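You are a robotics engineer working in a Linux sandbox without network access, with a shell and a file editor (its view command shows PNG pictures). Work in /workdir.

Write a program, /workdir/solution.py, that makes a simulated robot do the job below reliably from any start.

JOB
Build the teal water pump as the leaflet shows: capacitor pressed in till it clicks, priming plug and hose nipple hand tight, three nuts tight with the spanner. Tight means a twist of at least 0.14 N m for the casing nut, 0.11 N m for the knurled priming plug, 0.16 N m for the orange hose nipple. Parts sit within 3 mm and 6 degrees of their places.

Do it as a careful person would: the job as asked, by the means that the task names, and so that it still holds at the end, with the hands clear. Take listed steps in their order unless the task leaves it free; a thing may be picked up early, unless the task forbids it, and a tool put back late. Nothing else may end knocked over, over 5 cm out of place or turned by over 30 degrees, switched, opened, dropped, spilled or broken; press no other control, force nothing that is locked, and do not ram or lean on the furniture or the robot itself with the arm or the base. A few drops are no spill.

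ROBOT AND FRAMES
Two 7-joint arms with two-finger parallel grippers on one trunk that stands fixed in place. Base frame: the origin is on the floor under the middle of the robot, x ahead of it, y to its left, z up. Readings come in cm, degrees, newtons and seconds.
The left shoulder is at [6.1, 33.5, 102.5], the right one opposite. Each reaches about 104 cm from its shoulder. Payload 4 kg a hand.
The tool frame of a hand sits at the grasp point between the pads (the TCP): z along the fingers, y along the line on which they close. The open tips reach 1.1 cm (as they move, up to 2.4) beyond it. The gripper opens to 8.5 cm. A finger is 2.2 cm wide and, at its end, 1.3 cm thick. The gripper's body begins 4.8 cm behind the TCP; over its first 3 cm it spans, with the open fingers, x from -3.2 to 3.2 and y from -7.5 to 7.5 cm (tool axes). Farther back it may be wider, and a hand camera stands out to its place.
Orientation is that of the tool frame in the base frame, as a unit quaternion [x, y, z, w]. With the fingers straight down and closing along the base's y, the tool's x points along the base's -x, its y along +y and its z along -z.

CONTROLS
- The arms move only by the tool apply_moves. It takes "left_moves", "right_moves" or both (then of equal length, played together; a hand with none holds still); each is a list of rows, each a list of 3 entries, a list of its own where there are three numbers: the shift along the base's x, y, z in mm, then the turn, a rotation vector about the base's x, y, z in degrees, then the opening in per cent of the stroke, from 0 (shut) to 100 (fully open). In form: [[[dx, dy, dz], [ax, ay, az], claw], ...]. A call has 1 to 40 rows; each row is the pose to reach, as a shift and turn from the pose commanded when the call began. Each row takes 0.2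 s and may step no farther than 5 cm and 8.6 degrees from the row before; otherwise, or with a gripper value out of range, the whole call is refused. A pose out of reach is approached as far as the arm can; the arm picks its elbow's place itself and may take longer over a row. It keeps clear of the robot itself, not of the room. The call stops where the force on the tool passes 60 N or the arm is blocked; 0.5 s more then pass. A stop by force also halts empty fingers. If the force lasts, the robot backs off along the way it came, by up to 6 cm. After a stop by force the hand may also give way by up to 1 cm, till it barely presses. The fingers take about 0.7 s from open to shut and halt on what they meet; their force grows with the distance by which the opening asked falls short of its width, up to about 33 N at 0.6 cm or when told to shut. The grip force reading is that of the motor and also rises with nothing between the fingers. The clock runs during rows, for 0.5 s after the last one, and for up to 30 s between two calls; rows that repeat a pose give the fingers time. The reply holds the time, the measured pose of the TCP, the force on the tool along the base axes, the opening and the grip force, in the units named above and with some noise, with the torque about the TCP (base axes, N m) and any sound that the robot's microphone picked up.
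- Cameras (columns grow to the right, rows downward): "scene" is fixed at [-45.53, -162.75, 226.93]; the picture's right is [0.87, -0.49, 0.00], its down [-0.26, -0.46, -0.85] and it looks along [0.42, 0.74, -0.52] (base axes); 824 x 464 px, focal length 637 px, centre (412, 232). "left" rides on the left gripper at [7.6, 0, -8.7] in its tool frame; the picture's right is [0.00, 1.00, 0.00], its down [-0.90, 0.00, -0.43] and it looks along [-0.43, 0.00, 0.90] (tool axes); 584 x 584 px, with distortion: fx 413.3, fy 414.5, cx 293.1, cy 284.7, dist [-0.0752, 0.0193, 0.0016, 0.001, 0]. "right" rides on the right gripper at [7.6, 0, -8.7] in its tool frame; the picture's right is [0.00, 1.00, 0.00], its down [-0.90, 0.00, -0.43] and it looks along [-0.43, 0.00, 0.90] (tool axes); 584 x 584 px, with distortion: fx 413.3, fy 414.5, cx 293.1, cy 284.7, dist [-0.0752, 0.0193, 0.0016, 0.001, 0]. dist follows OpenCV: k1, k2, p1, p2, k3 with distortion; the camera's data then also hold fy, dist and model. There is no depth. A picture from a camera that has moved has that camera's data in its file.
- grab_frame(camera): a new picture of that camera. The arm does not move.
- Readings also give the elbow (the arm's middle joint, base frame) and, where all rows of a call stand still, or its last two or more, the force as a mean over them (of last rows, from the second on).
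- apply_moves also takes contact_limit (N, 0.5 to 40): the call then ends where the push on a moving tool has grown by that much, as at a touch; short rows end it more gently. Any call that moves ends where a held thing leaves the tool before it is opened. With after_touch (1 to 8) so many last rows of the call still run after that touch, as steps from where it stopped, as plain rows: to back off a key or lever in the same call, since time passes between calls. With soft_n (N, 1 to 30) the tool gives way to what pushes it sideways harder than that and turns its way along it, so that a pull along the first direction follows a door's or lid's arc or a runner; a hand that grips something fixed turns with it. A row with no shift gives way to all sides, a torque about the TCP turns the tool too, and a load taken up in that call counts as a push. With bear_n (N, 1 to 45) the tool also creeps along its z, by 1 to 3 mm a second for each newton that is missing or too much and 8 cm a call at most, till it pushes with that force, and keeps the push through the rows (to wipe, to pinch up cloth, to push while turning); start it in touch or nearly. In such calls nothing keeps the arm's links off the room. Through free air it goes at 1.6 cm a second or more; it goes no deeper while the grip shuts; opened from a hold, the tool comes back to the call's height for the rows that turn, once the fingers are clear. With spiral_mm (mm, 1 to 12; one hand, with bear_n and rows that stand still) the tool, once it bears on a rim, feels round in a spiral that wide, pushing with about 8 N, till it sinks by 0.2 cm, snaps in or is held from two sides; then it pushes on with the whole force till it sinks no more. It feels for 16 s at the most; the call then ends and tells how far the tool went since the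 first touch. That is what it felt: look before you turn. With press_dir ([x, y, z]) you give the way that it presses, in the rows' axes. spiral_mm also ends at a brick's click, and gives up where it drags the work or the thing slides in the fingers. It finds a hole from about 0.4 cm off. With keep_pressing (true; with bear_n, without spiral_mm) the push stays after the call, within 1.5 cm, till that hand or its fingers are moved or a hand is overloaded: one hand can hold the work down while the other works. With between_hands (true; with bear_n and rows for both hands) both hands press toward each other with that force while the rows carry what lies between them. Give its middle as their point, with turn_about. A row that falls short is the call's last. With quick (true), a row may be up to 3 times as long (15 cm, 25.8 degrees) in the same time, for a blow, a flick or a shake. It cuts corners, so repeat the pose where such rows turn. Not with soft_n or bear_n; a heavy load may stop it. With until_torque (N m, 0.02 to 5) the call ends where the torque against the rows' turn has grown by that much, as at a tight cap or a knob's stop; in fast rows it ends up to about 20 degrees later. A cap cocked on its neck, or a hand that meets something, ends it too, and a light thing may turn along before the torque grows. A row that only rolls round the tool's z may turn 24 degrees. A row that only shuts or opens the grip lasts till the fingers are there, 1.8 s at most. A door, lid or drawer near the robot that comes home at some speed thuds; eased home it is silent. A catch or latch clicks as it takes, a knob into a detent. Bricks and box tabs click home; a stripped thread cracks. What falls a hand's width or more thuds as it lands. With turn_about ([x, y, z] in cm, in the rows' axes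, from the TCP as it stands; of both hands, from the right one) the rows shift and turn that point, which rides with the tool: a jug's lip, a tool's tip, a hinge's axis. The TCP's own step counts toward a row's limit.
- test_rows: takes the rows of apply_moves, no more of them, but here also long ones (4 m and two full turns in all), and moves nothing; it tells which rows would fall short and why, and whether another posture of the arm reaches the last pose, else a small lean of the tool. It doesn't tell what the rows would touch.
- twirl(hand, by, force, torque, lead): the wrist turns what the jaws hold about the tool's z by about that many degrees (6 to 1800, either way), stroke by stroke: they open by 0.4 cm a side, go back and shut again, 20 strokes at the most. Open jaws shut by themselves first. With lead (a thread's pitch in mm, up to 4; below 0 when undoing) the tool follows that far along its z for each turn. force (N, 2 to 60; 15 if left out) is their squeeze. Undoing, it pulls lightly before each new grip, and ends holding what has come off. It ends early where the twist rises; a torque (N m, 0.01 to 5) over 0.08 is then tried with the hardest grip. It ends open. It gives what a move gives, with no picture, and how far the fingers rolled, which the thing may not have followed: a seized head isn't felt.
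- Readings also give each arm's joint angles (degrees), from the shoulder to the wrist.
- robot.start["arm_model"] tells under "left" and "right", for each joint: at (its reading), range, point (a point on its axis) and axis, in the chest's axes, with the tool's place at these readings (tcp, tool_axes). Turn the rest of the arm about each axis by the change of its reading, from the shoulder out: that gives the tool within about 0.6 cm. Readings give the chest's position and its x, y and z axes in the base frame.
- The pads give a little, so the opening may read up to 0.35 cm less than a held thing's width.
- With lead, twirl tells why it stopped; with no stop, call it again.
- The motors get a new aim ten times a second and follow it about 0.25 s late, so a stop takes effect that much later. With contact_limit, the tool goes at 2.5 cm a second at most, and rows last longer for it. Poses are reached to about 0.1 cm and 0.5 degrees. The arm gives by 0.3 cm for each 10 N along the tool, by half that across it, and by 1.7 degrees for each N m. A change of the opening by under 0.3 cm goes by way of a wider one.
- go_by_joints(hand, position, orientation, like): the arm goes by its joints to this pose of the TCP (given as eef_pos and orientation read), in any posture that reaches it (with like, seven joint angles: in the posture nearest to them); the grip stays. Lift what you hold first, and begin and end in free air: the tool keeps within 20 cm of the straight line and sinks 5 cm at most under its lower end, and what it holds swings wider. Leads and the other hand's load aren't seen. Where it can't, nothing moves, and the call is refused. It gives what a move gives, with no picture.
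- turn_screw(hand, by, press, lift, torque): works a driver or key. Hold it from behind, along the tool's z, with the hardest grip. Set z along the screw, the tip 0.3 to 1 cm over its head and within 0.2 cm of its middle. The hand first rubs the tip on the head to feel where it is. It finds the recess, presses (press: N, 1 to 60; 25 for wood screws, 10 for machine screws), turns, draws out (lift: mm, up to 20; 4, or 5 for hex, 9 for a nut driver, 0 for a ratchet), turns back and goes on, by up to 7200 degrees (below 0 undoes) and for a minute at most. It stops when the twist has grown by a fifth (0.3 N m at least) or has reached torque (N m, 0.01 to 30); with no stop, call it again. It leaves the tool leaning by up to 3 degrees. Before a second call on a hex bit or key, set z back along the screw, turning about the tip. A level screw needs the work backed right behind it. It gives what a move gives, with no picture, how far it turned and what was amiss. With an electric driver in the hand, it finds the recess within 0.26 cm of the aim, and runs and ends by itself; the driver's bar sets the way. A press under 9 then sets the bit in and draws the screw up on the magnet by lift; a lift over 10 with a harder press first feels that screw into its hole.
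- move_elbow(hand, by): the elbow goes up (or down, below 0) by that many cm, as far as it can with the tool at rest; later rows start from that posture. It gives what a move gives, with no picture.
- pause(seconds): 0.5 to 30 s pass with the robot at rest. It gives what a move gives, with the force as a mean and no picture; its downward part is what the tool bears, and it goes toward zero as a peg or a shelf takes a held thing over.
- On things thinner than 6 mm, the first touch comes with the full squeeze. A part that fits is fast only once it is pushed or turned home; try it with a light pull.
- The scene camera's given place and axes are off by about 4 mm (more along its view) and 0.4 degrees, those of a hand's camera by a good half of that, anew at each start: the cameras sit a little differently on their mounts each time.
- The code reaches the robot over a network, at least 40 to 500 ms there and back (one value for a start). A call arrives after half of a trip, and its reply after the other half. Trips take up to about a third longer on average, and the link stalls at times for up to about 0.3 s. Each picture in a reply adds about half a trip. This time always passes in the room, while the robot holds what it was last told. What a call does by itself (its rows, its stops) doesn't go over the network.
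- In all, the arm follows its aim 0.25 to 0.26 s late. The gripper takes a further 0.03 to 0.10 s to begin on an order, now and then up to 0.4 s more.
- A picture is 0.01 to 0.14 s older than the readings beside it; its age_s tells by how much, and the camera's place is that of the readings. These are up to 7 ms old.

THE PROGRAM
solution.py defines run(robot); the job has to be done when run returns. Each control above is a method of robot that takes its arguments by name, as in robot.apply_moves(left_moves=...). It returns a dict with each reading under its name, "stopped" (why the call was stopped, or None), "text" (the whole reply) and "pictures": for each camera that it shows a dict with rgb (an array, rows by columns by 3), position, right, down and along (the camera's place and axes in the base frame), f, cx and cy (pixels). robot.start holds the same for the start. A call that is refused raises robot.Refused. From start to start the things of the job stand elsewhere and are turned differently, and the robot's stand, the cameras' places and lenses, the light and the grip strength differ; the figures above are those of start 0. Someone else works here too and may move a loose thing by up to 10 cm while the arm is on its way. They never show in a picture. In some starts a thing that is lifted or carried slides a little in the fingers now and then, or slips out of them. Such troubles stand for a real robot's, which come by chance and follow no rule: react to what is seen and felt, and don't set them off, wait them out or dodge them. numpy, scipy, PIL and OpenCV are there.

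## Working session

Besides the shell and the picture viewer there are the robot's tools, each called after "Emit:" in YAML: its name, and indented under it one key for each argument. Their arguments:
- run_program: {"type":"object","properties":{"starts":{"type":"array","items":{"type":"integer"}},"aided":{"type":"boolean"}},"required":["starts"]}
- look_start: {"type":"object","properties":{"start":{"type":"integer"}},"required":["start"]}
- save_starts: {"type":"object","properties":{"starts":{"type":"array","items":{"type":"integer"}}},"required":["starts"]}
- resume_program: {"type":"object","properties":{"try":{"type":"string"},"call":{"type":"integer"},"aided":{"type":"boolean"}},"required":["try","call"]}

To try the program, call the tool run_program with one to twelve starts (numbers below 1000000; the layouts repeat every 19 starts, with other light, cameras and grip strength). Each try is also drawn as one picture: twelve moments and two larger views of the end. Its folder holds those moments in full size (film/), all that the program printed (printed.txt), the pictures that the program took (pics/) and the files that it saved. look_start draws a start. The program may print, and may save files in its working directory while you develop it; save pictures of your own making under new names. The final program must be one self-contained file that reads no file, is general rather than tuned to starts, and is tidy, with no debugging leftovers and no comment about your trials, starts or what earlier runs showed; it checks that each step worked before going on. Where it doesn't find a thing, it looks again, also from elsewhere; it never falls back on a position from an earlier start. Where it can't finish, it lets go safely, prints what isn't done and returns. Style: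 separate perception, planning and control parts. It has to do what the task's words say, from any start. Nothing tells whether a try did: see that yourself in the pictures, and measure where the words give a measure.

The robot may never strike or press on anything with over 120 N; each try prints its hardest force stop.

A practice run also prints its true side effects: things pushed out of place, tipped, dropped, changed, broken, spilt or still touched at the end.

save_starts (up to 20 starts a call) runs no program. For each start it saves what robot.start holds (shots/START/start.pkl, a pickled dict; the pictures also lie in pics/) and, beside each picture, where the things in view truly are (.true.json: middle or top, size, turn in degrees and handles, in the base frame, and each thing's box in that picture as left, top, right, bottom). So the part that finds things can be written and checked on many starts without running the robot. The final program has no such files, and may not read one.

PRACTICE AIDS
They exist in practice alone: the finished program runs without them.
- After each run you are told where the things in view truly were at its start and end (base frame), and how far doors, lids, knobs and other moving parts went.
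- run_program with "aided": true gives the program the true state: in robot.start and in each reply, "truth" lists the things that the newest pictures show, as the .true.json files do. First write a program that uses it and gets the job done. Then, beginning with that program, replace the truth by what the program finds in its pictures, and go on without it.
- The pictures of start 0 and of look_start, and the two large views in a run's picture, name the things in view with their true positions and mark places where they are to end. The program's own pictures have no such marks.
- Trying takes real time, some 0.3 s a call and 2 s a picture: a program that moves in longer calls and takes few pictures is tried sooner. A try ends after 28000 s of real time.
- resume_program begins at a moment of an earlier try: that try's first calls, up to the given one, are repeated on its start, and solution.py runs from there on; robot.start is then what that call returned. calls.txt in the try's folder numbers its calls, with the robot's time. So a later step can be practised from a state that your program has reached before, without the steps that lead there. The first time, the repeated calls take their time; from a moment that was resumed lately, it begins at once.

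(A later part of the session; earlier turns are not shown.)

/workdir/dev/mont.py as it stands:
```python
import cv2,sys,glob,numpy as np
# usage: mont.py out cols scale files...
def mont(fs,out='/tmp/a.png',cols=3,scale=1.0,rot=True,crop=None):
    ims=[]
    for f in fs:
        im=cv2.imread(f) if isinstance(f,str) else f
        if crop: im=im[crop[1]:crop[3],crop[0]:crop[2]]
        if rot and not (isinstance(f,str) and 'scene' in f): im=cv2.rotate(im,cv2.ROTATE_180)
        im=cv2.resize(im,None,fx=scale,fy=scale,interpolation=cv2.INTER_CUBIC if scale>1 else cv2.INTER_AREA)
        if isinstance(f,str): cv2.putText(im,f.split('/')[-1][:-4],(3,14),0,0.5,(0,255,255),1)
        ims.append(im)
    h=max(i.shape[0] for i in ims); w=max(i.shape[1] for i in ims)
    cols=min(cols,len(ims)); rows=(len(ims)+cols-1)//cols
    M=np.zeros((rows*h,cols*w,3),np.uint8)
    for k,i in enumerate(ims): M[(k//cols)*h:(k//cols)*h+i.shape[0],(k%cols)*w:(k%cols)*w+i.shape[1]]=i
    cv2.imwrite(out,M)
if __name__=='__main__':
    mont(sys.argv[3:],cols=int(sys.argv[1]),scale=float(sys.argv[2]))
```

```bash
cd /workdir; sed -n 1,330p dev/src/60_job.py
```

```text
# ======================================================================================
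# The job
# ======================================================================================

BENCH_GUESS = 74.0
WORK_AREA = (46.0, 91.0, -4.0, 62.0)
LEVEL_VIEWS = ((54, 42, 36, 0, 25), (70, 44, 36, 0, 25), (68, 14, 36, 0, 25), (52, 14, 32, 0, 25))
SLANTED_VIEWS = ((66, 24, 37, -65, 15), (60, 30, 37, 0, 0), (66, 30, 37, 60, 15), (76, 32, 34, 0, 55))
LOOSE = (HOUSING, CASING, SHIELD, GASKET, IMPELLER, ROTOR, SPANNER, BEARING, NIPPLE, CAPACITOR, SEAL, PLUG)
SURE = 0.45                 # an outline's score that proves a find
LIKELY = 0.3                # the score that confirms a thing where it is expected


@dataclass(eq=False)
class Thing:
    """A loose part: where it was last seen lying and, while it is carried, its pose in the hand."""
    part: Part
    pose: np.ndarray = None
    held: np.ndarray = None
    shun: tuple = ()        # yaws of the hand at which the fingers met something beside it


class Job:
    def __init__(self, robot):
        self.arm = Arm(robot)
        self.bench = BENCH_GUESS
        self.things = [Thing(part) for part in (*LOOSE, NUT, NUT, NUT)]
        self.pump = None
        self.look = HOUSING             # how the pump looks by now
        self.height = ROTOR.rest + ROTOR.height
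        self.carried = None
        self.key = 0.0                  # the turn of the shaft's flat in the housing
        self.nut_yaws = {}

    # ---------------------------------------------------------------- finding things

    def thing(self, part):
        return next(thing for thing in self.things if thing.part is part)

    def clear(self, hang=2.6):
        """The height at which the tool passes over everything with so much hanging below it."""
        return self.bench + self.height + 1.5 + hang

    def sweep(self, stations):
        views = []
        for x, y, distance, yaw, tilt in stations:
            pose = view_pose(np.array([x, y, self.bench]), distance, yaw, tilt)
            self.arm.travel(self.arm.kinematics.within_reach(pose), self.clear())
            views.append(self.arm.look())
        return views

    def taken(self, thing):
        places = [(other.pose, other.part.radius) for other in self.things
                  if other is not thing and other.pose is not None]
        return places + ([] if self.pump is None else [(self.pump, 5.0)])

    def obstacles(self, thing):
        """Points on top of everything but one thing."""
        others = [(other.part, other.pose) for other in self.things if other is not thing and other.pose is not None]
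        others += [(self.look, self.pump), (CAPACITOR, self.pump @ frame(CAPACITOR_SEAT.foot))]
        return np.vstack([place(pose, part.outline.points) for part, pose in others])

    def survey(self):
        """Calibrates the camera and finds the bench and the parts on it."""
        arm = self.arm
        arm.robot.go_by_joints(hand="right", position=[37, -35, 108], orientation=[0, 1, 0, 0])
        level = self.sweep(LEVEL_VIEWS)
        arm.mount = calibrate(level + self.sweep(SLANTED_VIEWS))
        for view in level:
            view.correct(arm.mount)
        heights = []
        for thing in self.things:
            found = detect(level, thing.part, self.bench + thing.part.rest, WORK_AREA, self.taken(thing), rise=0.3)
            if found and found[0][1] > SURE:
                thing.pose = found[0][0]
                heights.append(thing.pose[2, 3] - thing.part.rest)
        if not heights:
            raise Failed("no part of the pump is to be seen")
        self.bench = float(np.median(heights))
        for thing in self.things:
            if thing.pose is not None:
                thing.pose[2, 3] = self.bench + thing.part.rest
        housing = self.thing(HOUSING)
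        if housing.pose is None:
            self.search(housing)
        self.pump = housing.pose
        self.things.remove(housing)

    def find_in(self, views, thing, area):
        """Looks for a thing on its holder and on the bare bench."""
        found = [item for rest in {thing.part.rest, 0.0}
                 for item in detect(views, thing.part, self.bench + rest, area, self.taken(thing))]
        pose, score = max(found, key=lambda item: item[1], default=(None, 0.0))
        if score > SURE:
            thing.pose = pose
        return score > SURE

    def search(self, thing):
        """Looks for a thing all over the bench, from above and then from the sides."""
        self.arm.grip(STROKE)
        for stations in (LEVEL_VIEWS, SLANTED_VIEWS):
            if self.find_in(self.sweep(stations), thing, WORK_AREA):
                return
        raise Failed(f"the {thing.part.name} is not to be found")

    def spot(self, thing):
        """Renews a thing's pose from close by; if it isn't where it was, finds it anew."""
        view, was, part = self.arm.look(), thing.pose, thing.part
        found = detect([view], part, was[2, 3], around(was, 1.0), count=2)
        if found and found[0][1] > LIKELY:
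            pose = found[0][0]
            spin = wrap(yaw_of(pose) - yaw_of(was), part.period) if part.period else 0.0
            thing.pose = upright(pose[:3, 3], yaw_of(was) + spin)
            if gap(pose, was) < 0.6:
                return view
        else:
            self.trace(thing, was)
        raise Failed("it was not where it had been")

    def trace(self, thing, near):
        """Looks for a thing round a place, and then everywhere."""
        arm = self.arm
        thing.pose, thing.shun = None, ()
        self.withdraw()
        arm.travel(arm.kinematics.within_reach(view_pose(np.r_[near[:2, 3], self.bench], 28)), self.clear())
        arm.grip(STROKE)
        if not self.find_in([arm.look()], thing, around(near, 13.0)):
            self.search(thing)

    def sight_pump(self, view):
        """Renews the pump's pose from a picture; if it isn't where it was, finds it anew."""
        if self.carried:
            view = past(view, self.carried.part, self.carried.held)
        pose, score = refine([view], self.look.outline, self.pump, (0.4, 0.4, 0, 0, 0, 3))
        if score < LIKELY:
            self.find_pump()
            raise Failed("the pump was not where it had been")
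        self.pump = pose

    def find_pump(self):
        arm = self.arm
        for yaw, distance in ((0, 22), (-30, 28), (30, 28)):
            pose = view_pose(self.pump[:3, 3] + UP * self.height, distance, yaw)
            if self.carried:
                pose = shifted(pose, polar(-8.0, yaw))
            arm.travel(arm.kinematics.within_reach(pose), self.clear(self.hang()))
            view = arm.look()
            found = detect([view], self.look, self.bench, around(self.pump, 13.0), count=3)
            if found and found[0][1] > LIKELY:
                pose = found[0][0]
                options = [turned(pose, a, pose[:3, 3]) for a in np.arange(0, 360, self.look.period)]
                pose = min(options, key=lambda option: abs(wrap(yaw_of(option) - yaw_of(self.pump))))
                self.pump = refine([view], self.look.outline, pose, (0.3, 0.3, 0, 0, 0, 2))[0]
                return
        raise Failed("the pump is not to be found")

    def overview(self):
        """A picture of the pump from straight above, between the open fingers."""
        pose = view_pose(self.pump[:3, 3] + UP * self.height, 17, yaw_of(self.pump) / 2)
        self.arm.travel(pose, self.clear())
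        self.arm.grip(STROKE)
        return self.arm.look()

    # ---------------------------------------------------------------- handling

    def hang(self):
        """How far below the tool point the fingers or their load reach."""
        return max(2.6, -(self.arm.pose[:3, :3] @ self.carried.held[:3, 3])[2]) if self.carried else 2.6

    def fetch(self, thing, grip, goal=None, period=0.0):
        """Takes a thing up from where it lies, with a grip that will also do at a goal."""
        arm, part = self.arm, thing.part
        if thing.pose is None:
            self.search(thing)
        if part is IMPELLER:
            self.find_flat(thing)
        yaw, tilt = choose_grasp(arm.kinematics, grip, thing.pose, self.obstacles(thing), goal, period, thing.shun)
        if not part.period:
            thing.pose = upright(thing.pose[:3, 3], yaw - grip.yaw)
        on_part = inverse(thing.pose) @ grip.pose(thing.pose[:3, 3], yaw, tilt)
        above = max(0.0, part.height - grip.low) + 0.8
        arm.travel(arm.kinematics.within_reach(raised(thing.pose @ on_part, above + 2.7)), self.clear(),
                   [thing.pose @ on_part])
        arm.grip(grip.width + grip.spare)
        self.spot(thing)
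        grasp = thing.pose @ on_part
        arm.move(raised(grasp, above), pace=0.5, contact_limit=6)
        if arm.stopped or arm.move(grasp, pace=0.25, contact_limit=5) or arm.pose[2, 3] > grasp[2, 3] + 0.25:
            thing.shun += (yaw,)
            raise Failed("the fingers met something")
        arm.settle(grasp, 0.06, 2)
        if abs(arm.grip(0.0) - grip.width) > 0.4:
            arm.grip(grip.width + grip.spare)
            raise Failed("the fingers did not close on it")
        thing.held, self.carried, arm.load = inverse(arm.pose) @ thing.pose, thing, arm.width
        arm.step(UP * 3.0, pace=1.0)
        self.check_hold(arm.look())

    def check_hold(self, view):
        thing = self.carried
        held, score = in_hand(view, thing.part, thing.held)
        if score > 0.2:
            thing.held = held

    def holding(self, pose):
        """The hand's pose that gives the carried thing this pose."""
        return pose @ inverse(self.carried.held)

    def foot_height(self):
        """Of the carried thing, over the bench."""
        return (self.arm.pose @ self.carried.held)[2, 3] - self.bench

    def release(self):
        self.carried = None
        self.arm.grip(self.arm.width + 0.7)

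    def withdraw(self):
        """Takes the hand straight up, off whatever it is at."""
        arm = self.arm
        rise = np.clip(self.clear(self.hang()) - arm.pose[2, 3], 0.0, 25.0)
        if rise > 0.5:
            arm.move(arm.kinematics.within_reach(raised(arm.aim, min(rise, 4.0))), pace=1.5)

    def put_back(self):
        """Sets the carried thing down where it was taken from."""
        arm, thing = self.arm, self.carried
        arm.travel(self.holding(raised(thing.pose, 3.0)), self.clear(self.hang()))
        self.check_hold(arm.look())
        arm.settle(self.holding(raised(thing.pose, 1.2)), 0.06, 3)
        arm.lower(1.2 if thing.part is SPANNER else 1.5, 5)
        self.release()
        self.withdraw()

    def attempt(self, label, action, *arguments, tries=6):
        """Runs a step, and again after a mishap."""
        for _ in range(tries):
            try:
                return action(*arguments)
            except (Failed, self.arm.robot.Refused) as trouble:
                print(f"{label}: {trouble}")
                if isinstance(trouble, Dropped):
                    self.carried.pose, self.carried = None, None
                self.withdraw()
        raise Failed(label)

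    # ---------------------------------------------------------------- moving the pump

    def tow(self, goal):
        """Draws the pump by its cup to where the hand can work on it from straight above."""
        arm = self.arm
        for _ in range(5):
            if stands_at(self.pump, goal):
                return
            if self.carried:
                self.put_back()
            route = tow_path(self.pump, goal)
            lag = np.clip(-0.15 * (yaw_of(self.pump) + yaw_of(route[-1])), -15, 15)

            def at_cup(pump):
                return CUP_GRIP.pose(place(pump, CUP * [1, 1, 0]), yaw_of(pump) + lag)

            back = frame((0, 0, -7))
            arm.travel(at_cup(self.pump) @ back, self.clear(), [at_cup(p) for p in (self.pump, *route[::4], route[-1])])
            arm.grip(CUP_GRIP.width + CUP_GRIP.spare)
            self.sight_pump(arm.look())
            route = tow_path(self.pump, goal)
            if arm.move(at_cup(self.pump), pace=0.5, contact_limit=10):
                raise Failed("the fingers met something at the cup")
            if abs(arm.grip(0.0) - CUP_GRIP.width) < 0.4:
                arm.follow([(at_cup(pump), 0.0) for pump in route + route[-1:] * 2])
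                self.pump = route[-1]
            arm.grip(CUP_GRIP.width + CUP_GRIP.spare)
            arm.move(arm.aim @ back)
            self.find_pump()
        raise Failed("the pump doesn't follow to its working place")

    # ---------------------------------------------------------------- stacking

    def bring(self, seat, yaw):
        """Carries a part over its seat; gives its pose there for a height of its foot."""
        arm, part = self.arm, seat.part

        def above(height):
            return self.pump @ upright([*seat.foot[:2], height], yaw)

        if seat.period:
            yaw += seat.period * round(wrap(yaw_of(arm.pose @ self.carried.held) - yaw_of(above(0))) / seat.period)
        passing = self.height + 0.8
        hover = self.holding(above(passing))
        arm.travel(standoff(hover, 5.0 + part.radius), self.clear(self.hang()),
                   [hover, self.holding(above(seat.foot[2]))])
        view = arm.look()
        self.sight_pump(view)
        self.check_hold(view)
        arm.move(self.holding(above(passing)))
        self.check_hold(arm.look())
        return above

    def set_on(self, seat, above, depth):
        """Lowers the carried part onto the pump until its foot is at a height."""
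        arm = self.arm
        arm.move(self.holding(above(seat.entry + 1.0)), pace=1.5)
        arm.settle(self.holding(above(seat.entry + 0.25)), 0.05, 4)
        if seat.let_go:
            return
        if self.foot_height() > depth + 1.2:
            arm.lower(self.foot_height() - depth - 0.7, 6, 0.2)
        for force in (6, 12):
            arm.lower(self.foot_height() - depth + 0.6, force, 0.08)
            if self.foot_height() < depth + 0.3:
                return
        arm.move(self.holding(above(self.height + 0.8)), pace=0.8)
        raise Failed("it stops short of its seat")

    def in_place(self, seat):
        """Looks whether a part sits in its place."""
        view = self.overview()
        spin = 3 if seat.part.period else 0
        expected = self.pump @ frame(seat.foot)
        if seat.part.period:
            expected = best_yaw([view], seat.part.outline, expected, min(seat.part.period, 60))
        pose, score = refine([view], seat.part.outline, expected, (0.3, 0.3, 0.5, 2, 2, spin), 0.005)
        if score < SURE or gap(pose, expected) > 0.3 or pose[2, 3] > expected[2, 3] + 0.4 or lean_of(pose) > 5:
            return False
        self.things.remove(self.thing(seat.part))
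        self.height = max(self.height, seat.foot[2] + seat.part.height)
        self.look = seat.look or self.look
        return True

    def shaft_yaw(self):
```

```bash
cd /workdir; sed -n 330,600p dev/src/60_job.py; cat dev/hooks.py dev/build.sh dev/e.py dev/ed.py dev/lg.sh dev/sh.py
```

```text
    def shaft_yaw(self):
        """The turn of the shaft's flat in the housing, seen against the black seal."""
        views = []
        for side in (3.2, -3.2):
            self.arm.travel(view_pose(place(self.pump, [0, side, SHAFT_TOP]), 14.5), self.bench + SHAFT_TOP + 2.5)
            views.append(self.arm.look())
        pose = best_yaw(views, SHAFT_END, self.pump @ frame(ROTOR_SEAT.foot), 360, 0.03)
        pose = refine(views, SHAFT_END, pose, (0.15, 0.15, 0, 0, 0, 12))[0]
        return wrap(yaw_of(pose) - yaw_of(self.pump))

    def stack(self, seat, station):
        """Puts one part of the stack into its place."""
        arm, part = self.arm, seat.part
        thing = self.thing(part)
        if thing.pose is None and part is not CAPACITOR and self.in_place(seat):
            return
        self.tow(station)
        if not self.carried:
            if part is IMPELLER:
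                self.key = self.shaft_yaw()
            self.fetch(thing, seat.grip, self.pump @ upright(seat.foot, self.key * (part is IMPELLER)), seat.period)
        above = self.bring(seat, self.key * (part is IMPELLER))
        arm.heard = ""
        self.set_on(seat, above, seat.foot[2])
        if part is CAPACITOR:
            self.press_home()
        self.release()
        thing.pose = None
        self.height = max(self.height, seat.foot[2] + part.height)
        self.withdraw()
        if not self.in_place(seat):
            raise Failed("it is not seen in its place")

    def find_flat(self, thing):
        """Looks straight down the impeller's bore for its flat."""
        self.arm.travel(view_pose(thing.pose[:3, 3] + UP * 1.5, 15.5), self.clear())
        self.arm.grip(STROKE)
        view = self.spot(thing)
        thing.pose = with_flat_found(view, thing.pose)

    def press_home(self):
        """Presses the capacitor on until its catch is heard."""
        for force in (9, 13, 0):
            if "snap" in self.arm.heard or "click" in self.arm.heard:
                return
            if force:
                self.arm.lower(0.8, force, 0.05)
        raise Failed("no click was heard")

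    # ---------------------------------------------------------------- nuts

    def stud(self, angle, height=0.0):
        return place(self.pump, polar(STUD_CIRCLE, angle, height))

    def sight_stud(self, view, angle):
        """The middle of a stud's end."""
        pose, score = refine([view], STUD_END, frame(self.stud(angle, STUD_TOP)), (0.2, 0.2, 0, 0, 0, 0), 0.02)
        return pose[:3, 3] if score > SURE else self.stud(angle, STUD_TOP)

    def start_nut(self, angle):
        """Sets a nut on a stud and runs it down with the fingers until it just bears."""
        arm, thing = self.arm, self.thing(NUT)
        self.tow(SCREWING_PLACE)
        outward = wrap(yaw_of(self.pump) + angle)
        middle = wrap(outward, 180)
        side = 1 if abs(outward) < 90 else -1
        if not self.carried:
            self.fetch(thing, Grip(1.3, 0.1, spare=1.0, offset=(side * NUT_OFFSET, 0), period=60))
        axes = hand_axes(middle + NUT_STROKE / 2)

        def over(point):
            return frame(point - axes @ thing.held[:3, 3], axes)

        low = over(self.stud(angle, NUT_SEAT))
        arm.travel(standoff(over(self.stud(angle, self.height + 0.5)), 2.0), self.clear(),
                   [low, turned(low, -NUT_STROKE, low[:3, 3])])
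        self.sight_pump(arm.look())
        arm.move(over(self.stud(angle, self.height + 0.5)))
        arm.move(over(self.stud(angle, STUD_TOP + 2.0)))
        view = arm.look()
        self.check_hold(view)
        arm.settle(over(self.sight_stud(view, angle) + UP * 0.2), 0.035, 5)
        arm.lower(1.1, 3, 0.05)
        if self.foot_height() > STUD_TOP - 0.3:
            raise Failed("it doesn't go over the stud")
        self.run_down(angle, place(arm.pose, thing.held[:3, 3]))
        self.things.remove(thing)
        self.withdraw()

    def run_down(self, angle, centre):
        """Turns the nut in the fingers down stroke by stroke, gripping it anew each time."""
        arm = self.arm
        shut, loose = 0.9, 1.9
        top, room = raised(arm.aim, -0.05), self.foot_height() - NUT_SEAT
        self.carried, arm.load = None, 0.0

        def start(stroke):
            return raised(top, -min(stroke * NUT_LEAD, room - 0.1))

        def regrip(stroke, turned_by=NUT_STROKE):
            return ([(turned(start(stroke), -turned_by, centre), loose)]
                    + arc(start(stroke), centre, -turned_by, 0, 3, loose) + [(start(stroke), shut)])

        stroke = 0
        while stroke < 54:
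            if 2 <= stroke < 26:
                rows = []
                for stroke in range(stroke, stroke + 4):
                    rows += arc(start(stroke), centre, 0, -NUT_STROKE, 3, shut) + regrip(stroke)
                if arm.follow(rows, quick=True):
                    raise Failed("the fingers met something beside the nut")
            else:
                if self.turn_until_firm(start(stroke), centre, shut):
                    if stroke < 2:
                        raise Failed("it binds on the thread")
                    self.nut_yaws[angle] = yaw_of(arm.pose)
                    arm.grip(loose)
                    return
                arm.follow(regrip(stroke), quick=True)
            if abs(arm.width - 1.3) > 0.3:
                raise Failed("it is no longer between the fingers")
            stroke += 1
        raise Failed("it doesn't take the thread")

    def turn_until_firm(self, start, centre, opening):
        """One stroke on a nut; tells whether it has met resistance twice in a row."""
        arm = self.arm
        for _ in range(2):
            done = -wrap(yaw_of(arm.aim) - yaw_of(start))
            rows = 1 + int((NUT_STROKE - done) / 7.6)
            if not arm.follow(arc(start, centre, -done, -NUT_STROKE, rows, opening), until_torque=0.06):
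                return False
            arm.grip(1.6)
            arm.grip(opening)
        return True

    def ring_on(self, angle, first, last):
        """Sets the spanner's ring round a nut; gives the nut's axis."""
        arm, thing = self.arm, self.carried

        def over(centre, height, handle):
            return self.holding(upright([*centre[:2], self.bench + height], handle))

        def handle_for(yaw):
            return first + 4 - (first + 4 - yaw) % 30

        centre, handle = self.stud(angle), handle_for(self.nut_yaws[angle])
        hover = over(centre, STUD_TOP + 0.3, handle)
        if gap(arm.pose @ thing.held, frame(centre)) > 1.0:
            arm.travel(hover, self.clear(), [over(centre, NUT_SEAT, a) for a in (handle, last)])
        else:
            arm.move(hover, spin=8)
        for _ in range(5):
            view = arm.look()
            ring_pose, centre, nut_yaw = sight_ring(view, arm.pose @ thing.held, self.stud(angle, STUD_TOP), handle)
            thing.held = inverse(view.tool) @ ring_pose
            miss = (centre - ring_pose[:3, 3]) * [1, 1, 0]
            askew = wrap(nut_yaw - yaw_of(ring_pose), 30)
            if np.linalg.norm(miss) < 0.05 and abs(askew) < 1.5:
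                break
            handle = yaw_of(ring_pose) + askew
            arm.move(shifted(turned(arm.aim, askew, ring_pose[:3, 3]), 0.8 * miss), hold=3)
        for wiggle in (0, 4, -8, 12, -16):
            arm.move(turned(arm.aim, wiggle, centre))
            arm.step(-UP * (self.foot_height() - 14.1), pace=0.2, hold=1)
            for _ in range(2):
                arm.wait()
                if arm.pitching() > 0.1:
                    break
                arm.step(-UP * 0.2, pace=0.1, hold=1)
            else:
                return centre
            arm.step(UP * (14.5 - self.foot_height()), pace=0.3)
        raise Failed("the ring doesn't go on")

    def tighten(self, angle):
        """Turns a nut with the spanner until it holds the twist; tells how far it turned."""
        arm = self.arm
        self.tow(SCREWING_PLACE)
        if not self.carried:
            self.fetch(self.thing(SPANNER), SPANNER_GRIP)
        first, last = spanner_sweep(arm.kinematics, self.pump, angle)
        total = 0.0
        for _ in range(8):
            centre, tight = self.ring_on(angle, first, last), False
            while not tight and wrap(yaw_of(arm.aim @ self.carried.held) - last) > 2:
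                arm.follow(arc(arm.aim, centre, 0, -3, 2, 0.0))
                total += 3
                arm.wait(0.6)
                tight = arm.twist(centre) > NUT_TWIST
            self.nut_yaws[angle] = yaw_of(arm.pose @ self.carried.held) + 3
            arm.follow(arc(arm.aim, centre, 0, 3, 1, 0.0))
            arm.step(UP * (STUD_TOP + 0.3 - self.foot_height()), pace=0.4)
            if tight:
                self.withdraw()
                return total
        raise Failed("it doesn't get tight")

    # ---------------------------------------------------------------- fittings

    def screw_in(self, seat):
        """Sets a fitting into its port and turns it hand tight."""
        arm, thing = self.arm, self.thing(seat.part)
        self.tow(SCREWING_PLACE)
        if not self.carried:
            self.fetch(thing, seat.grip)
        self.set_on(seat, self.bring(seat, 0.0), seat.entry - 0.4)
        self.carried, arm.load = None, 0.0
        for _ in range(4):
            arm.call("twirl", hand="left", by=1440, force=15, torque=seat.twist, lead=10 * FITTING_LEAD)
            arm.opening = arm.width
            if "rose to the torque" in arm.reply["text"]:
                break
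        else:
            raise Failed("it doesn't get tight")
        self.height = max(self.height, seat.foot[2] + seat.part.height)
        self.withdraw()
        if not self.in_place(seat):
            raise Failed("it is not seen in its place")

    # ---------------------------------------------------------------- the whole

    def steps(self):
        yield "finding the parts", self.survey
        for seat in (CAPACITOR_SEAT, ROTOR_SEAT, BEARING_SEAT, SHIELD_SEAT, GASKET_SEAT, SEAL_SEAT, IMPELLER_SEAT):
            yield f"fitting the {seat.part.name}", self.stack, seat, STACKING_PLACE
        yield "fitting the casing", self.stack, CASING_SEAT, SCREWING_PLACE
        for number, angle in enumerate(STUD_ANGLES, 1):
            yield f"running down nut {number}", self.start_nut, angle
        for again in ("", " again"):
            for number, angle in enumerate(STUD_ANGLES, 1):
                yield f"tightening nut {number}{again}", self.tighten, angle
        yield "putting the spanner back", self.put_back
        for seat in (PLUG_SEAT, NIPPLE_SEAT):
            yield f"screwing in the {seat.part.name}", self.screw_in, seat

    def leave(self):
        """Lets go of what is still held and takes the hand well clear."""
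        arm = self.arm
        try:
            if self.carried:
                self.attempt("setting down what is held", self.put_back, tries=2)
        except Failed:
            self.carried = None
        self.attempt("taking the hand away", arm.travel, frame(PARKING_PLACE + UP * self.bench, hand_axes(0)),
                     self.clear())


def run(robot):
    job = Job(robot)
    steps = list(job.steps())
    try:
        while steps:
            job.attempt(*steps[0])
            del steps[0]
        print("The pump is built.")
    except Failed:
        print("Not done: " + "; ".join(label for label, *_ in steps))
    try:
        job.leave()
    except Failed:
        print("The hand could not be taken away.")


# ---------------------------------------------------------------- dev hooks
import pickle, time as _time, os as _os, traceback as _tb, sys as _sys, glob as _glob, builtins as _bi, io as _io
DEV = dict(n=0, k=0, t0=_time.time(), truth=None, T=[], job=None, stop=None)
def fmt(p): return f"({p[0,3]:.2f},{p[1,3]:.2f},{p[2,3]:.2f}) y{yaw_of(p):.1f} l{lean_of(p):.1f}"
def rel(t): return f"p{np.round(t[:3,3],2)} r{np.round(turn_between(np.eye(4),t),1)}"
_LOG=open('log.txt','w'); _SH=open('shots.pkl','wb')
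def log(*a): _bi.print(*a,file=_LOG,flush=True)
def print(*a): _bi.print(*a); log('PRINT',*a)
say=print
def _tr(t): return f"{t['name'].split()[-1]} {t['centre']} y{t.get('yaw')} t{t.get('tilt')}".replace(', ',',')
class Spy:
    def __init__(s, robot): s.r = robot; s.start = robot.start; s.Refused = robot.Refused; s.seen={}
    def __getattr__(s, name):
        f = getattr(s.r, name)
        def g(**kw):
            try: r = f(**kw)
            except s.Refused as e:
                log('REFUSED',name,str(e)[:300]); raise
            DEV['n'] += 1
            if name == 'grab_frame':
                p = dict(r['pictures'][kw['camera']]); l = DEV['last']; tr=r.get('truth'); tr=tr['things'] if isinstance(tr,dict) else tr
                p.update(tcp=l['left_eef_pos'], quat=l['left_orientation'], width=l['left_width'], tag=str(DEV['n']), truth=tr, mount=DEV['job'].arm.mount)
                p['png']=cv2.imencode('.jpg',p.pop('rgb'),[1,96])[1]
                pickle.dump(p,_SH); _SH.flush(); DEV['k']+=1
                new=[_tr(t) for t in tr or [] if _tr(t) not in s.seen]; s.seen.update({x:1 for x in new})
                log(f"#{DEV['n']} picture {DEV['k']-1}", 'T '+'; '.join(new) if new else '')
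            elif 'left_eef_pos' in r:
                DEV['last'] = r
                extra = ' | '.join(l for l in r['text'].split('\n') if not l.startswith(('t:', 'left_', 'right_', 'chest', 'left joints', 'truth','stops so far','hardest')))
                if name=='pause' and not extra and _sys._getframe(3).f_code.co_name=='look': return r
                R = Rotation.from_quat(r['left_orientation']).as_matrix()
                o = {k: v for k, v in kw.items() if k not in ('left_moves', 'position', 'orientation', 'like', 'hand','seconds')}
                last=kw['left_moves'][-1] if 'left_moves' in kw else None
                cmd=f"[{len(kw['left_moves'])}] {np.round(last[0],1).tolist()} r{np.linalg.norm(last[1]):.1f} c{last[2]:.0f}" if last else ''
                log(f"#{DEV['n']} {name[:5]} {cmd} {o or ''} t{r['t']} -> {r['left_eef_pos']} y{bearing_of(R[:,0]):.1f} l{np.degrees(np.arccos(np.clip(-R[2,2],-1,1))):.1f} F{r['left_force']} T{r['left_wrist_torque']} w{r['left_width']} g{r['left_grip_force']} e{r['left_elbow'][1]:.0f} {extra}".replace(', ',','))
            return r
        return g
class _P(pickle.Pickler):
    def persistent_id(s,o): return next(k for k,v in globals().items() if v is o) if isinstance(o,Part) else None
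class _U(pickle.Unpickler):
    def persistent_load(s,n): return globals()[n] if n.isupper() else next(v for v in globals().values() if isinstance(v,Part) and v.name==n)
    def find_class(s,m,n): return globals()[n] if n in ('Thing','Kinematics','Grip') else super().find_class(m,n)
def _plain(t): return None if t is None else dict(t.__dict__)
def checkpoint(job, index):
    a=job.arm; d={k:v for k,v in job.__dict__.items() if k not in ('arm','things','carried')}
    st=dict(job=d, things=[_plain(t) for t in job.things], carried=next((i for i,t in enumerate(job.things) if t is job.carried),None),
            arm={k:v for k,v in a.__dict__.items() if k not in ('robot','kinematics','reply','heard')}, kin=a.kinematics.__dict__, n=DEV['n'], index=index, t=DEV['last']['t'])
    _os.makedirs('ck',exist_ok=True); _P(open(f"ck/{DEV['n']:04d}.pkl",'wb')).dump(st)
def restore(robot):
    r=robot.start
    if 'left_eef_pos' not in r: r=robot.pause(seconds=0.5); DEV['n']+=1
    DEV['last']=r; best=[]
    for fn in _glob.glob('/workdir/runs/*/ck/*.pkl'):
        try: st=_U(open(fn,'rb')).load()
        except Exception: continue
        best.append((np.linalg.norm(st['arm']['pose'][:3,3]-r['left_eef_pos'])+np.abs(st['arm']['angles']-r['left_joint angles']).max()/2+abs(st['t']-r['t'])/20,fn,st))
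    d,fn,st=min(best,key=lambda b:b[0]); log('RESTORED',fn,round(d,2)); DEV['n']+=st['n']
    arm = Arm.__new__(Arm); arm.robot = robot; arm.kinematics = Kinematics.__new__(Kinematics); arm.kinematics.__dict__.update(st['kin'])
    arm.__dict__.update(st['arm']); arm.heard=''; arm.read(r)
    robot.start=dict(r,arm_model=dict(left=dict(at=[0]*7,range=[[0,1]]*7,point=np.ones((7,3)),axis=np.ones((7,3)),tcp=[0,0,0],tool_axes=np.eye(3))))
    job=_Job(robot); job.arm=arm; job.__dict__.update(st['job'])
    job.things=[Thing(**t) for t in st['things']]; job.carried=None if st['carried'] is None else job.things[st['carried']]
    return job, st['index']
def _logged(name, show):
    f=globals()[name]
    def g(*a,**k):
        r=f(*a,**k); c=_sys._getframe(1)
        if 'self' in c.f_locals or c.f_code.co_name in ('sight_ring','<listcomp>'):
            try: log('   ',c.f_code.co_name,name,show(r,*a))
            except Exception as e: log('logfail',e)
        return r
    globals()[name]=g
_logged('refine',lambda r,v,o,p,*a:f"{fmt(r[0])} d{np.round((r[0]-p)[:3,3],2)} dy{wrap(yaw_of(r[0])-yaw_of(p)):.1f} s{r[1]:.2f}")
_logged('detect',lambda r,v,part,*a:part.name+' '+' | '.join(f"{fmt(p)} s{s:.2f}" for p,s in r[:2]))
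_logged('in_hand',lambda r,v,part,h,*a:f"{part.name} {fmt(v.tool@r[0])} change {rel(inverse(h)@r[0])} s{r[1]:.2f}")
_logged('with_flat_found',lambda r,*a:fmt(r))
_logged('choose_grasp',lambda r,*a:r)
_logged('spanner_sweep',lambda r,*a:np.round(r,1))
_logged('calibrate',lambda r,*a:rel(r))
def _method(cls,name,show):
    f=getattr(cls,name)
    def g(s,*a,**k):
        r=f(s,*a,**k); log('   ',name,show(r)); return r
    setattr(cls,name,g)
_method(Job,'foot_height',lambda r:f"{r:.2f}")
_method(Job,'shaft_yaw',lambda r:f"{r:.1f}")
_method(Arm,'twist',lambda r:f"{r:.3f}")
_Job=Job
class _Stop(BaseException): pass
def _make(robot):
    if robot.start.get('t',1)<0.01: job,index=_Job(robot),0
    else: job,index=restore(robot)
    DEV['job']=job; steps=list(job.steps()); job.steps=lambda: steps[index:]
    attempt=job.attempt; labels=[s[0] for s in steps]
    def wrapped(label,*a,**k):
        if label in labels:
            i=labels.index(label); hide=[job.__dict__.pop(n) for n in ('steps','attempt')]
            checkpoint(job,i); job.steps,job.attempt=hide
            log(f"STEP {i} {label} call {DEV['n']} t{DEV['last']['t']} real {_time.time()-DEV['t0']:.0f} cpu {_time.process_time():.0f}")
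            if DEV['stop'] is not None and i>=DEV['stop']: raise _Stop()
        return attempt(label,*a,**k)
    job.attempt=wrapped
    return job
_run=run
def run(robot):
    global Job
    spy = Spy(robot); DEV['last'] = robot.start; Job=_make
    try: (DEV.get('body') or _run)(spy)
    except _Stop: pass
    except Exception: say(_tb.format_exc())
    finally: import resource; say('rss',resource.getrusage(0).ru_maxrss>>10,'real', round(_time.time()-DEV['t0']), 'calls', DEV['n'], 't', DEV['last']['t'], 'cpu', round(_time.process_time()))
#!/bin/bash
# build.sh final | build.sh [extra.py]
cd /workdir
if [ "$1" = final ]; then cat dev/src/*.py > solution.py; else cat dev/src/*.py dev/hooks.py $1 > solution.py; fi
python3 -m py_compile solution.py
DEV['stop']=9
H='dev/src/10_head.py'; M='dev/src/20_parts.py'; V='dev/src/30_percept.py'; P='dev/src/40_plan.py'; A='dev/src/50_arm.py'; J='dev/src/60_job.py'
def sub(fn,a,b,n=1):
    s=open(fn).read(); assert s.count(a)>=1,(fn,a)
    if n: assert s.count(a)==n,(fn,a,s.count(a))
    open(fn,'w').write(s.replace(a,b))
def block(fn,start,end,new):
    """replace from the line holding start up to (not including) end"""
    s=open(fn).read(); assert s.count(start)==1,(start,s.count(start)); i=s.index(start); j=s.index(end,i+len(start)) if end else len(s)
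    open(fn,'w').write(s[:i]+new+s[j:])
#!/bin/bash
# lg.sh RUN[_startK] [from] [to] [width]
d=$(ls -d /workdir/runs/$(printf '%s' "$1")* | head -1); echo $d
sed -n "/${2:-.}/,/${3:-NEVER}/p" $d/log.txt | sed 's/stopped in row/row/g; s/(left hand)//g; s/the commanded pose is now the measured one/CMD=MEAS/g; s/contact_limit/cl/; s/the commanded pose now lies on the row.s line/CMD=LINE/' | cut -c1-${4:-260}
import pickle,sys,cv2,numpy as np,glob
sys.path.insert(0,'/workdir/dev')
from mont import mont
def load(run,fn='shots.pkl'):
    f=open(sorted(glob.glob(f'/workdir/runs/{run}') or glob.glob(f'/workdir/runs/{run}_*'))[0]+'/'+fn,'rb'); S=[]
    while True:
        try: o=pickle.load(f)
        except Exception: break
        S+= o if isinstance(o,list) else [o]
    for p in S:
        if 'png' in p: p['rgb']=cv2.imdecode(p['png'],1)
    return S
if __name__=='__main__':
    S=load(sys.argv[1]); cols=int(sys.argv[2]); sc=float(sys.argv[3])
    idx=[int(i) for i in sys.argv[4].split(',')] if len(sys.argv)>4 else range(len(S))
    crop=[int(i) for i in sys.argv[5].split(',')] if len(sys.argv)>5 else None
    ims=[]
    for i in idx:
        im=cv2.cvtColor(S[i]['rgb'],cv2.COLOR_RGB2BGR).copy()
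        if crop: im=im[crop[1]:crop[3],crop[0]:crop[2]].copy()
        cv2.putText(im,f"{i} {S[i]['tag']}",(3,14),0,0.5,(0,255,255),1); ims.append(im)
    mont(ims,cols=cols,scale=sc,rot=False)
```

```bash
cd /workdir; cat dev/pt.py; ls runs | tail -40; df -h . | tail -1; free -m
```

```text
# load the program's modules for offline use
import glob,sys,pickle,time
sys.path.insert(0,'/workdir/dev')
from mont import mont
from sh import load
exec(''.join(open(f).read() for f in sorted(glob.glob('/workdir/dev/src/*.py'))))
def mkview(p,mount=None):
    mount=p.get('mount',np.eye(4)) if mount is None else mount
    v=View(p,frame(p['tcp'],Rotation.from_quat(p['quat']).as_matrix()),p['width'],mount); v.tag=p.get('tag'); v.truth=p.get('truth'); return v
def overlay(v,items,scale=2,crop=None,mask=False):
    im=cv2.cvtColor(v.rgb,cv2.COLOR_RGB2BGR).copy()
    if mask: im[cv2.morphologyEx(v.clear,cv2.MORPH_GRADIENT,np.ones((2,2)))>0]=(255,0,255)
    im=cv2.resize(im,None,fx=scale,fy=scale,interpolation=cv2.INTER_CUBIC); allp=[]
    for o,pose in items:
        P,_=o.seen_from(place(inverse(pose),v.eye)); uv=(v.project(place(pose,P))+.5)*scale-.5; allp.append(uv)
        for u in uv: cv2.circle(im,tuple(np.round(u*4).astype(int)),4,(0,255,0),-1,cv2.LINE_AA,2)
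    if crop:
        c=(np.vstack(allp).min(0)+np.vstack(allp).max(0))/2; im=cv2.getRectSubPix(im,(crop,crop),(float(int(c[0])),float(int(c[1]))))
    return im
def fmt(p): return f"({p[0,3]:.2f},{p[1,3]:.2f},{p[2,3]:.2f}) yaw {yaw_of(p):.1f} lean {lean_of(p):.1f}"
NAMES={'teal pump housing':HOUSING,'pump rotor':ROTOR,'pump bearing':BEARING,'end shield':SHIELD,'red gasket':GASKET,'shaft seal':SEAL,'brass impeller':IMPELLER,'teal pump casing':CASING,'pump capacitor':CAPACITOR,'casing nut':NUT,'knurled priming plug':PLUG,'orange hose nipple':NIPPLE,'spanner':SPANNER}
OFF={'teal pump housing':(1.5,0),'end shield':(-0.95,0),'teal pump casing':(-0.8,0.95)}
def true_poses(v):
    out=[]
    for t in v.truth or []:
        p=NAMES.get(t['name'])
        if p is None or t.get('tilt',0)>4: continue
        yaw=t.get('yaw',-90)+90; c=np.array(t['centre'],float); o=OFF.get(t['name'],(0,0))
        if p is SPANNER: yaw-=90; o=(-7.65,0)
        out.append((p,upright(c+turn(UP,yaw)@[*o,0]-UP*(t['centre'][2]-t['foot_top_z'][0]),yaw)))
    return out
005_start0
006_start0
007_start0
008_start0
009_start0
010_start0
011_start0
012_start0
013_start0
014_start0
015_start0
016_start0
017_start0
018_start0
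019_start0
020_start0
021_start0
022_start0
023_start1
023_start2
023_start3
023_start4
023_start5
023_start6
024_start0
024_start1
024_start2
024_start3
024_start4
024_start7
025_start1
025_start10
025_start11
025_start12
025_start13
025_start2
025_start5
025_start6
025_start8
025_start9
/dev/vda        252G  2.5G   79G   3% /
               total        used        free      shared  buff/cache   available
Mem:            3987         338        3529          13         343        3649
Swap:              0           0           0
```

View /workdir/start0/pics/000_left.png

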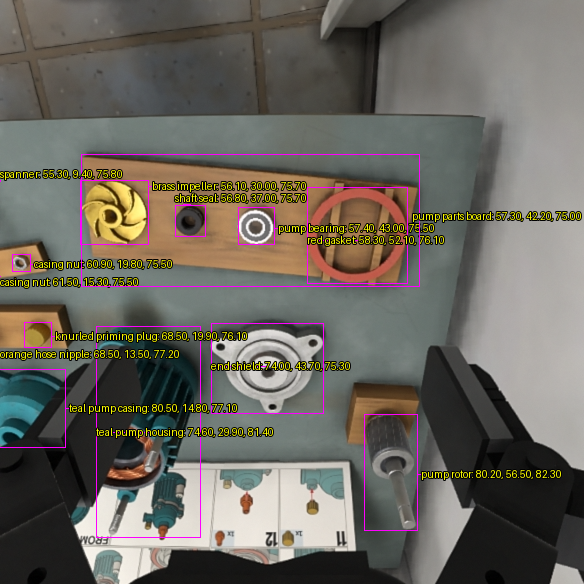

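```bash
cd /workdir; ls runs/025_start1 runs/025_start9 shots/0; cat runs/025_start1/printed.txt | tail -40; python3 dev/sh.py 025_start1 4 0.7 0,1,2,3
```

```text
runs/025_start1:
calls.txt
ck
film
film.png
log.txt
pics
printed.txt
shots.pkl
solution.py

runs/025_start9:
calls.txt
ck
film
film.png
log.txt
pics
printed.txt
shots.pkl
solution.py

shots/0:
pics
start.pkl
fitting the rotor: the rotor is not to be found
fitting the rotor: the rotor is not to be found
running down nut 2: it doesn't go over the stud
running down nut 3: it doesn't go over the stud
tightening nut 2: the ring doesn't go on
tightening nut 2: the ring doesn't go on
tightening nut 2: the ring doesn't go on
tightening nut 2: the ring doesn't go on
tightening nut 2: the ring doesn't go on
tightening nut 2: the ring doesn't go on
Not done: tightening nut 2; tightening nut 3; tightening nut 1 again; tightening nut 2 again; tightening nut 3 again; putting the spanner back; screwing in the priming plug; screwing in the hose nipple
rss 406 real 3752 calls 1081 t 2264.2 cpu 121
```

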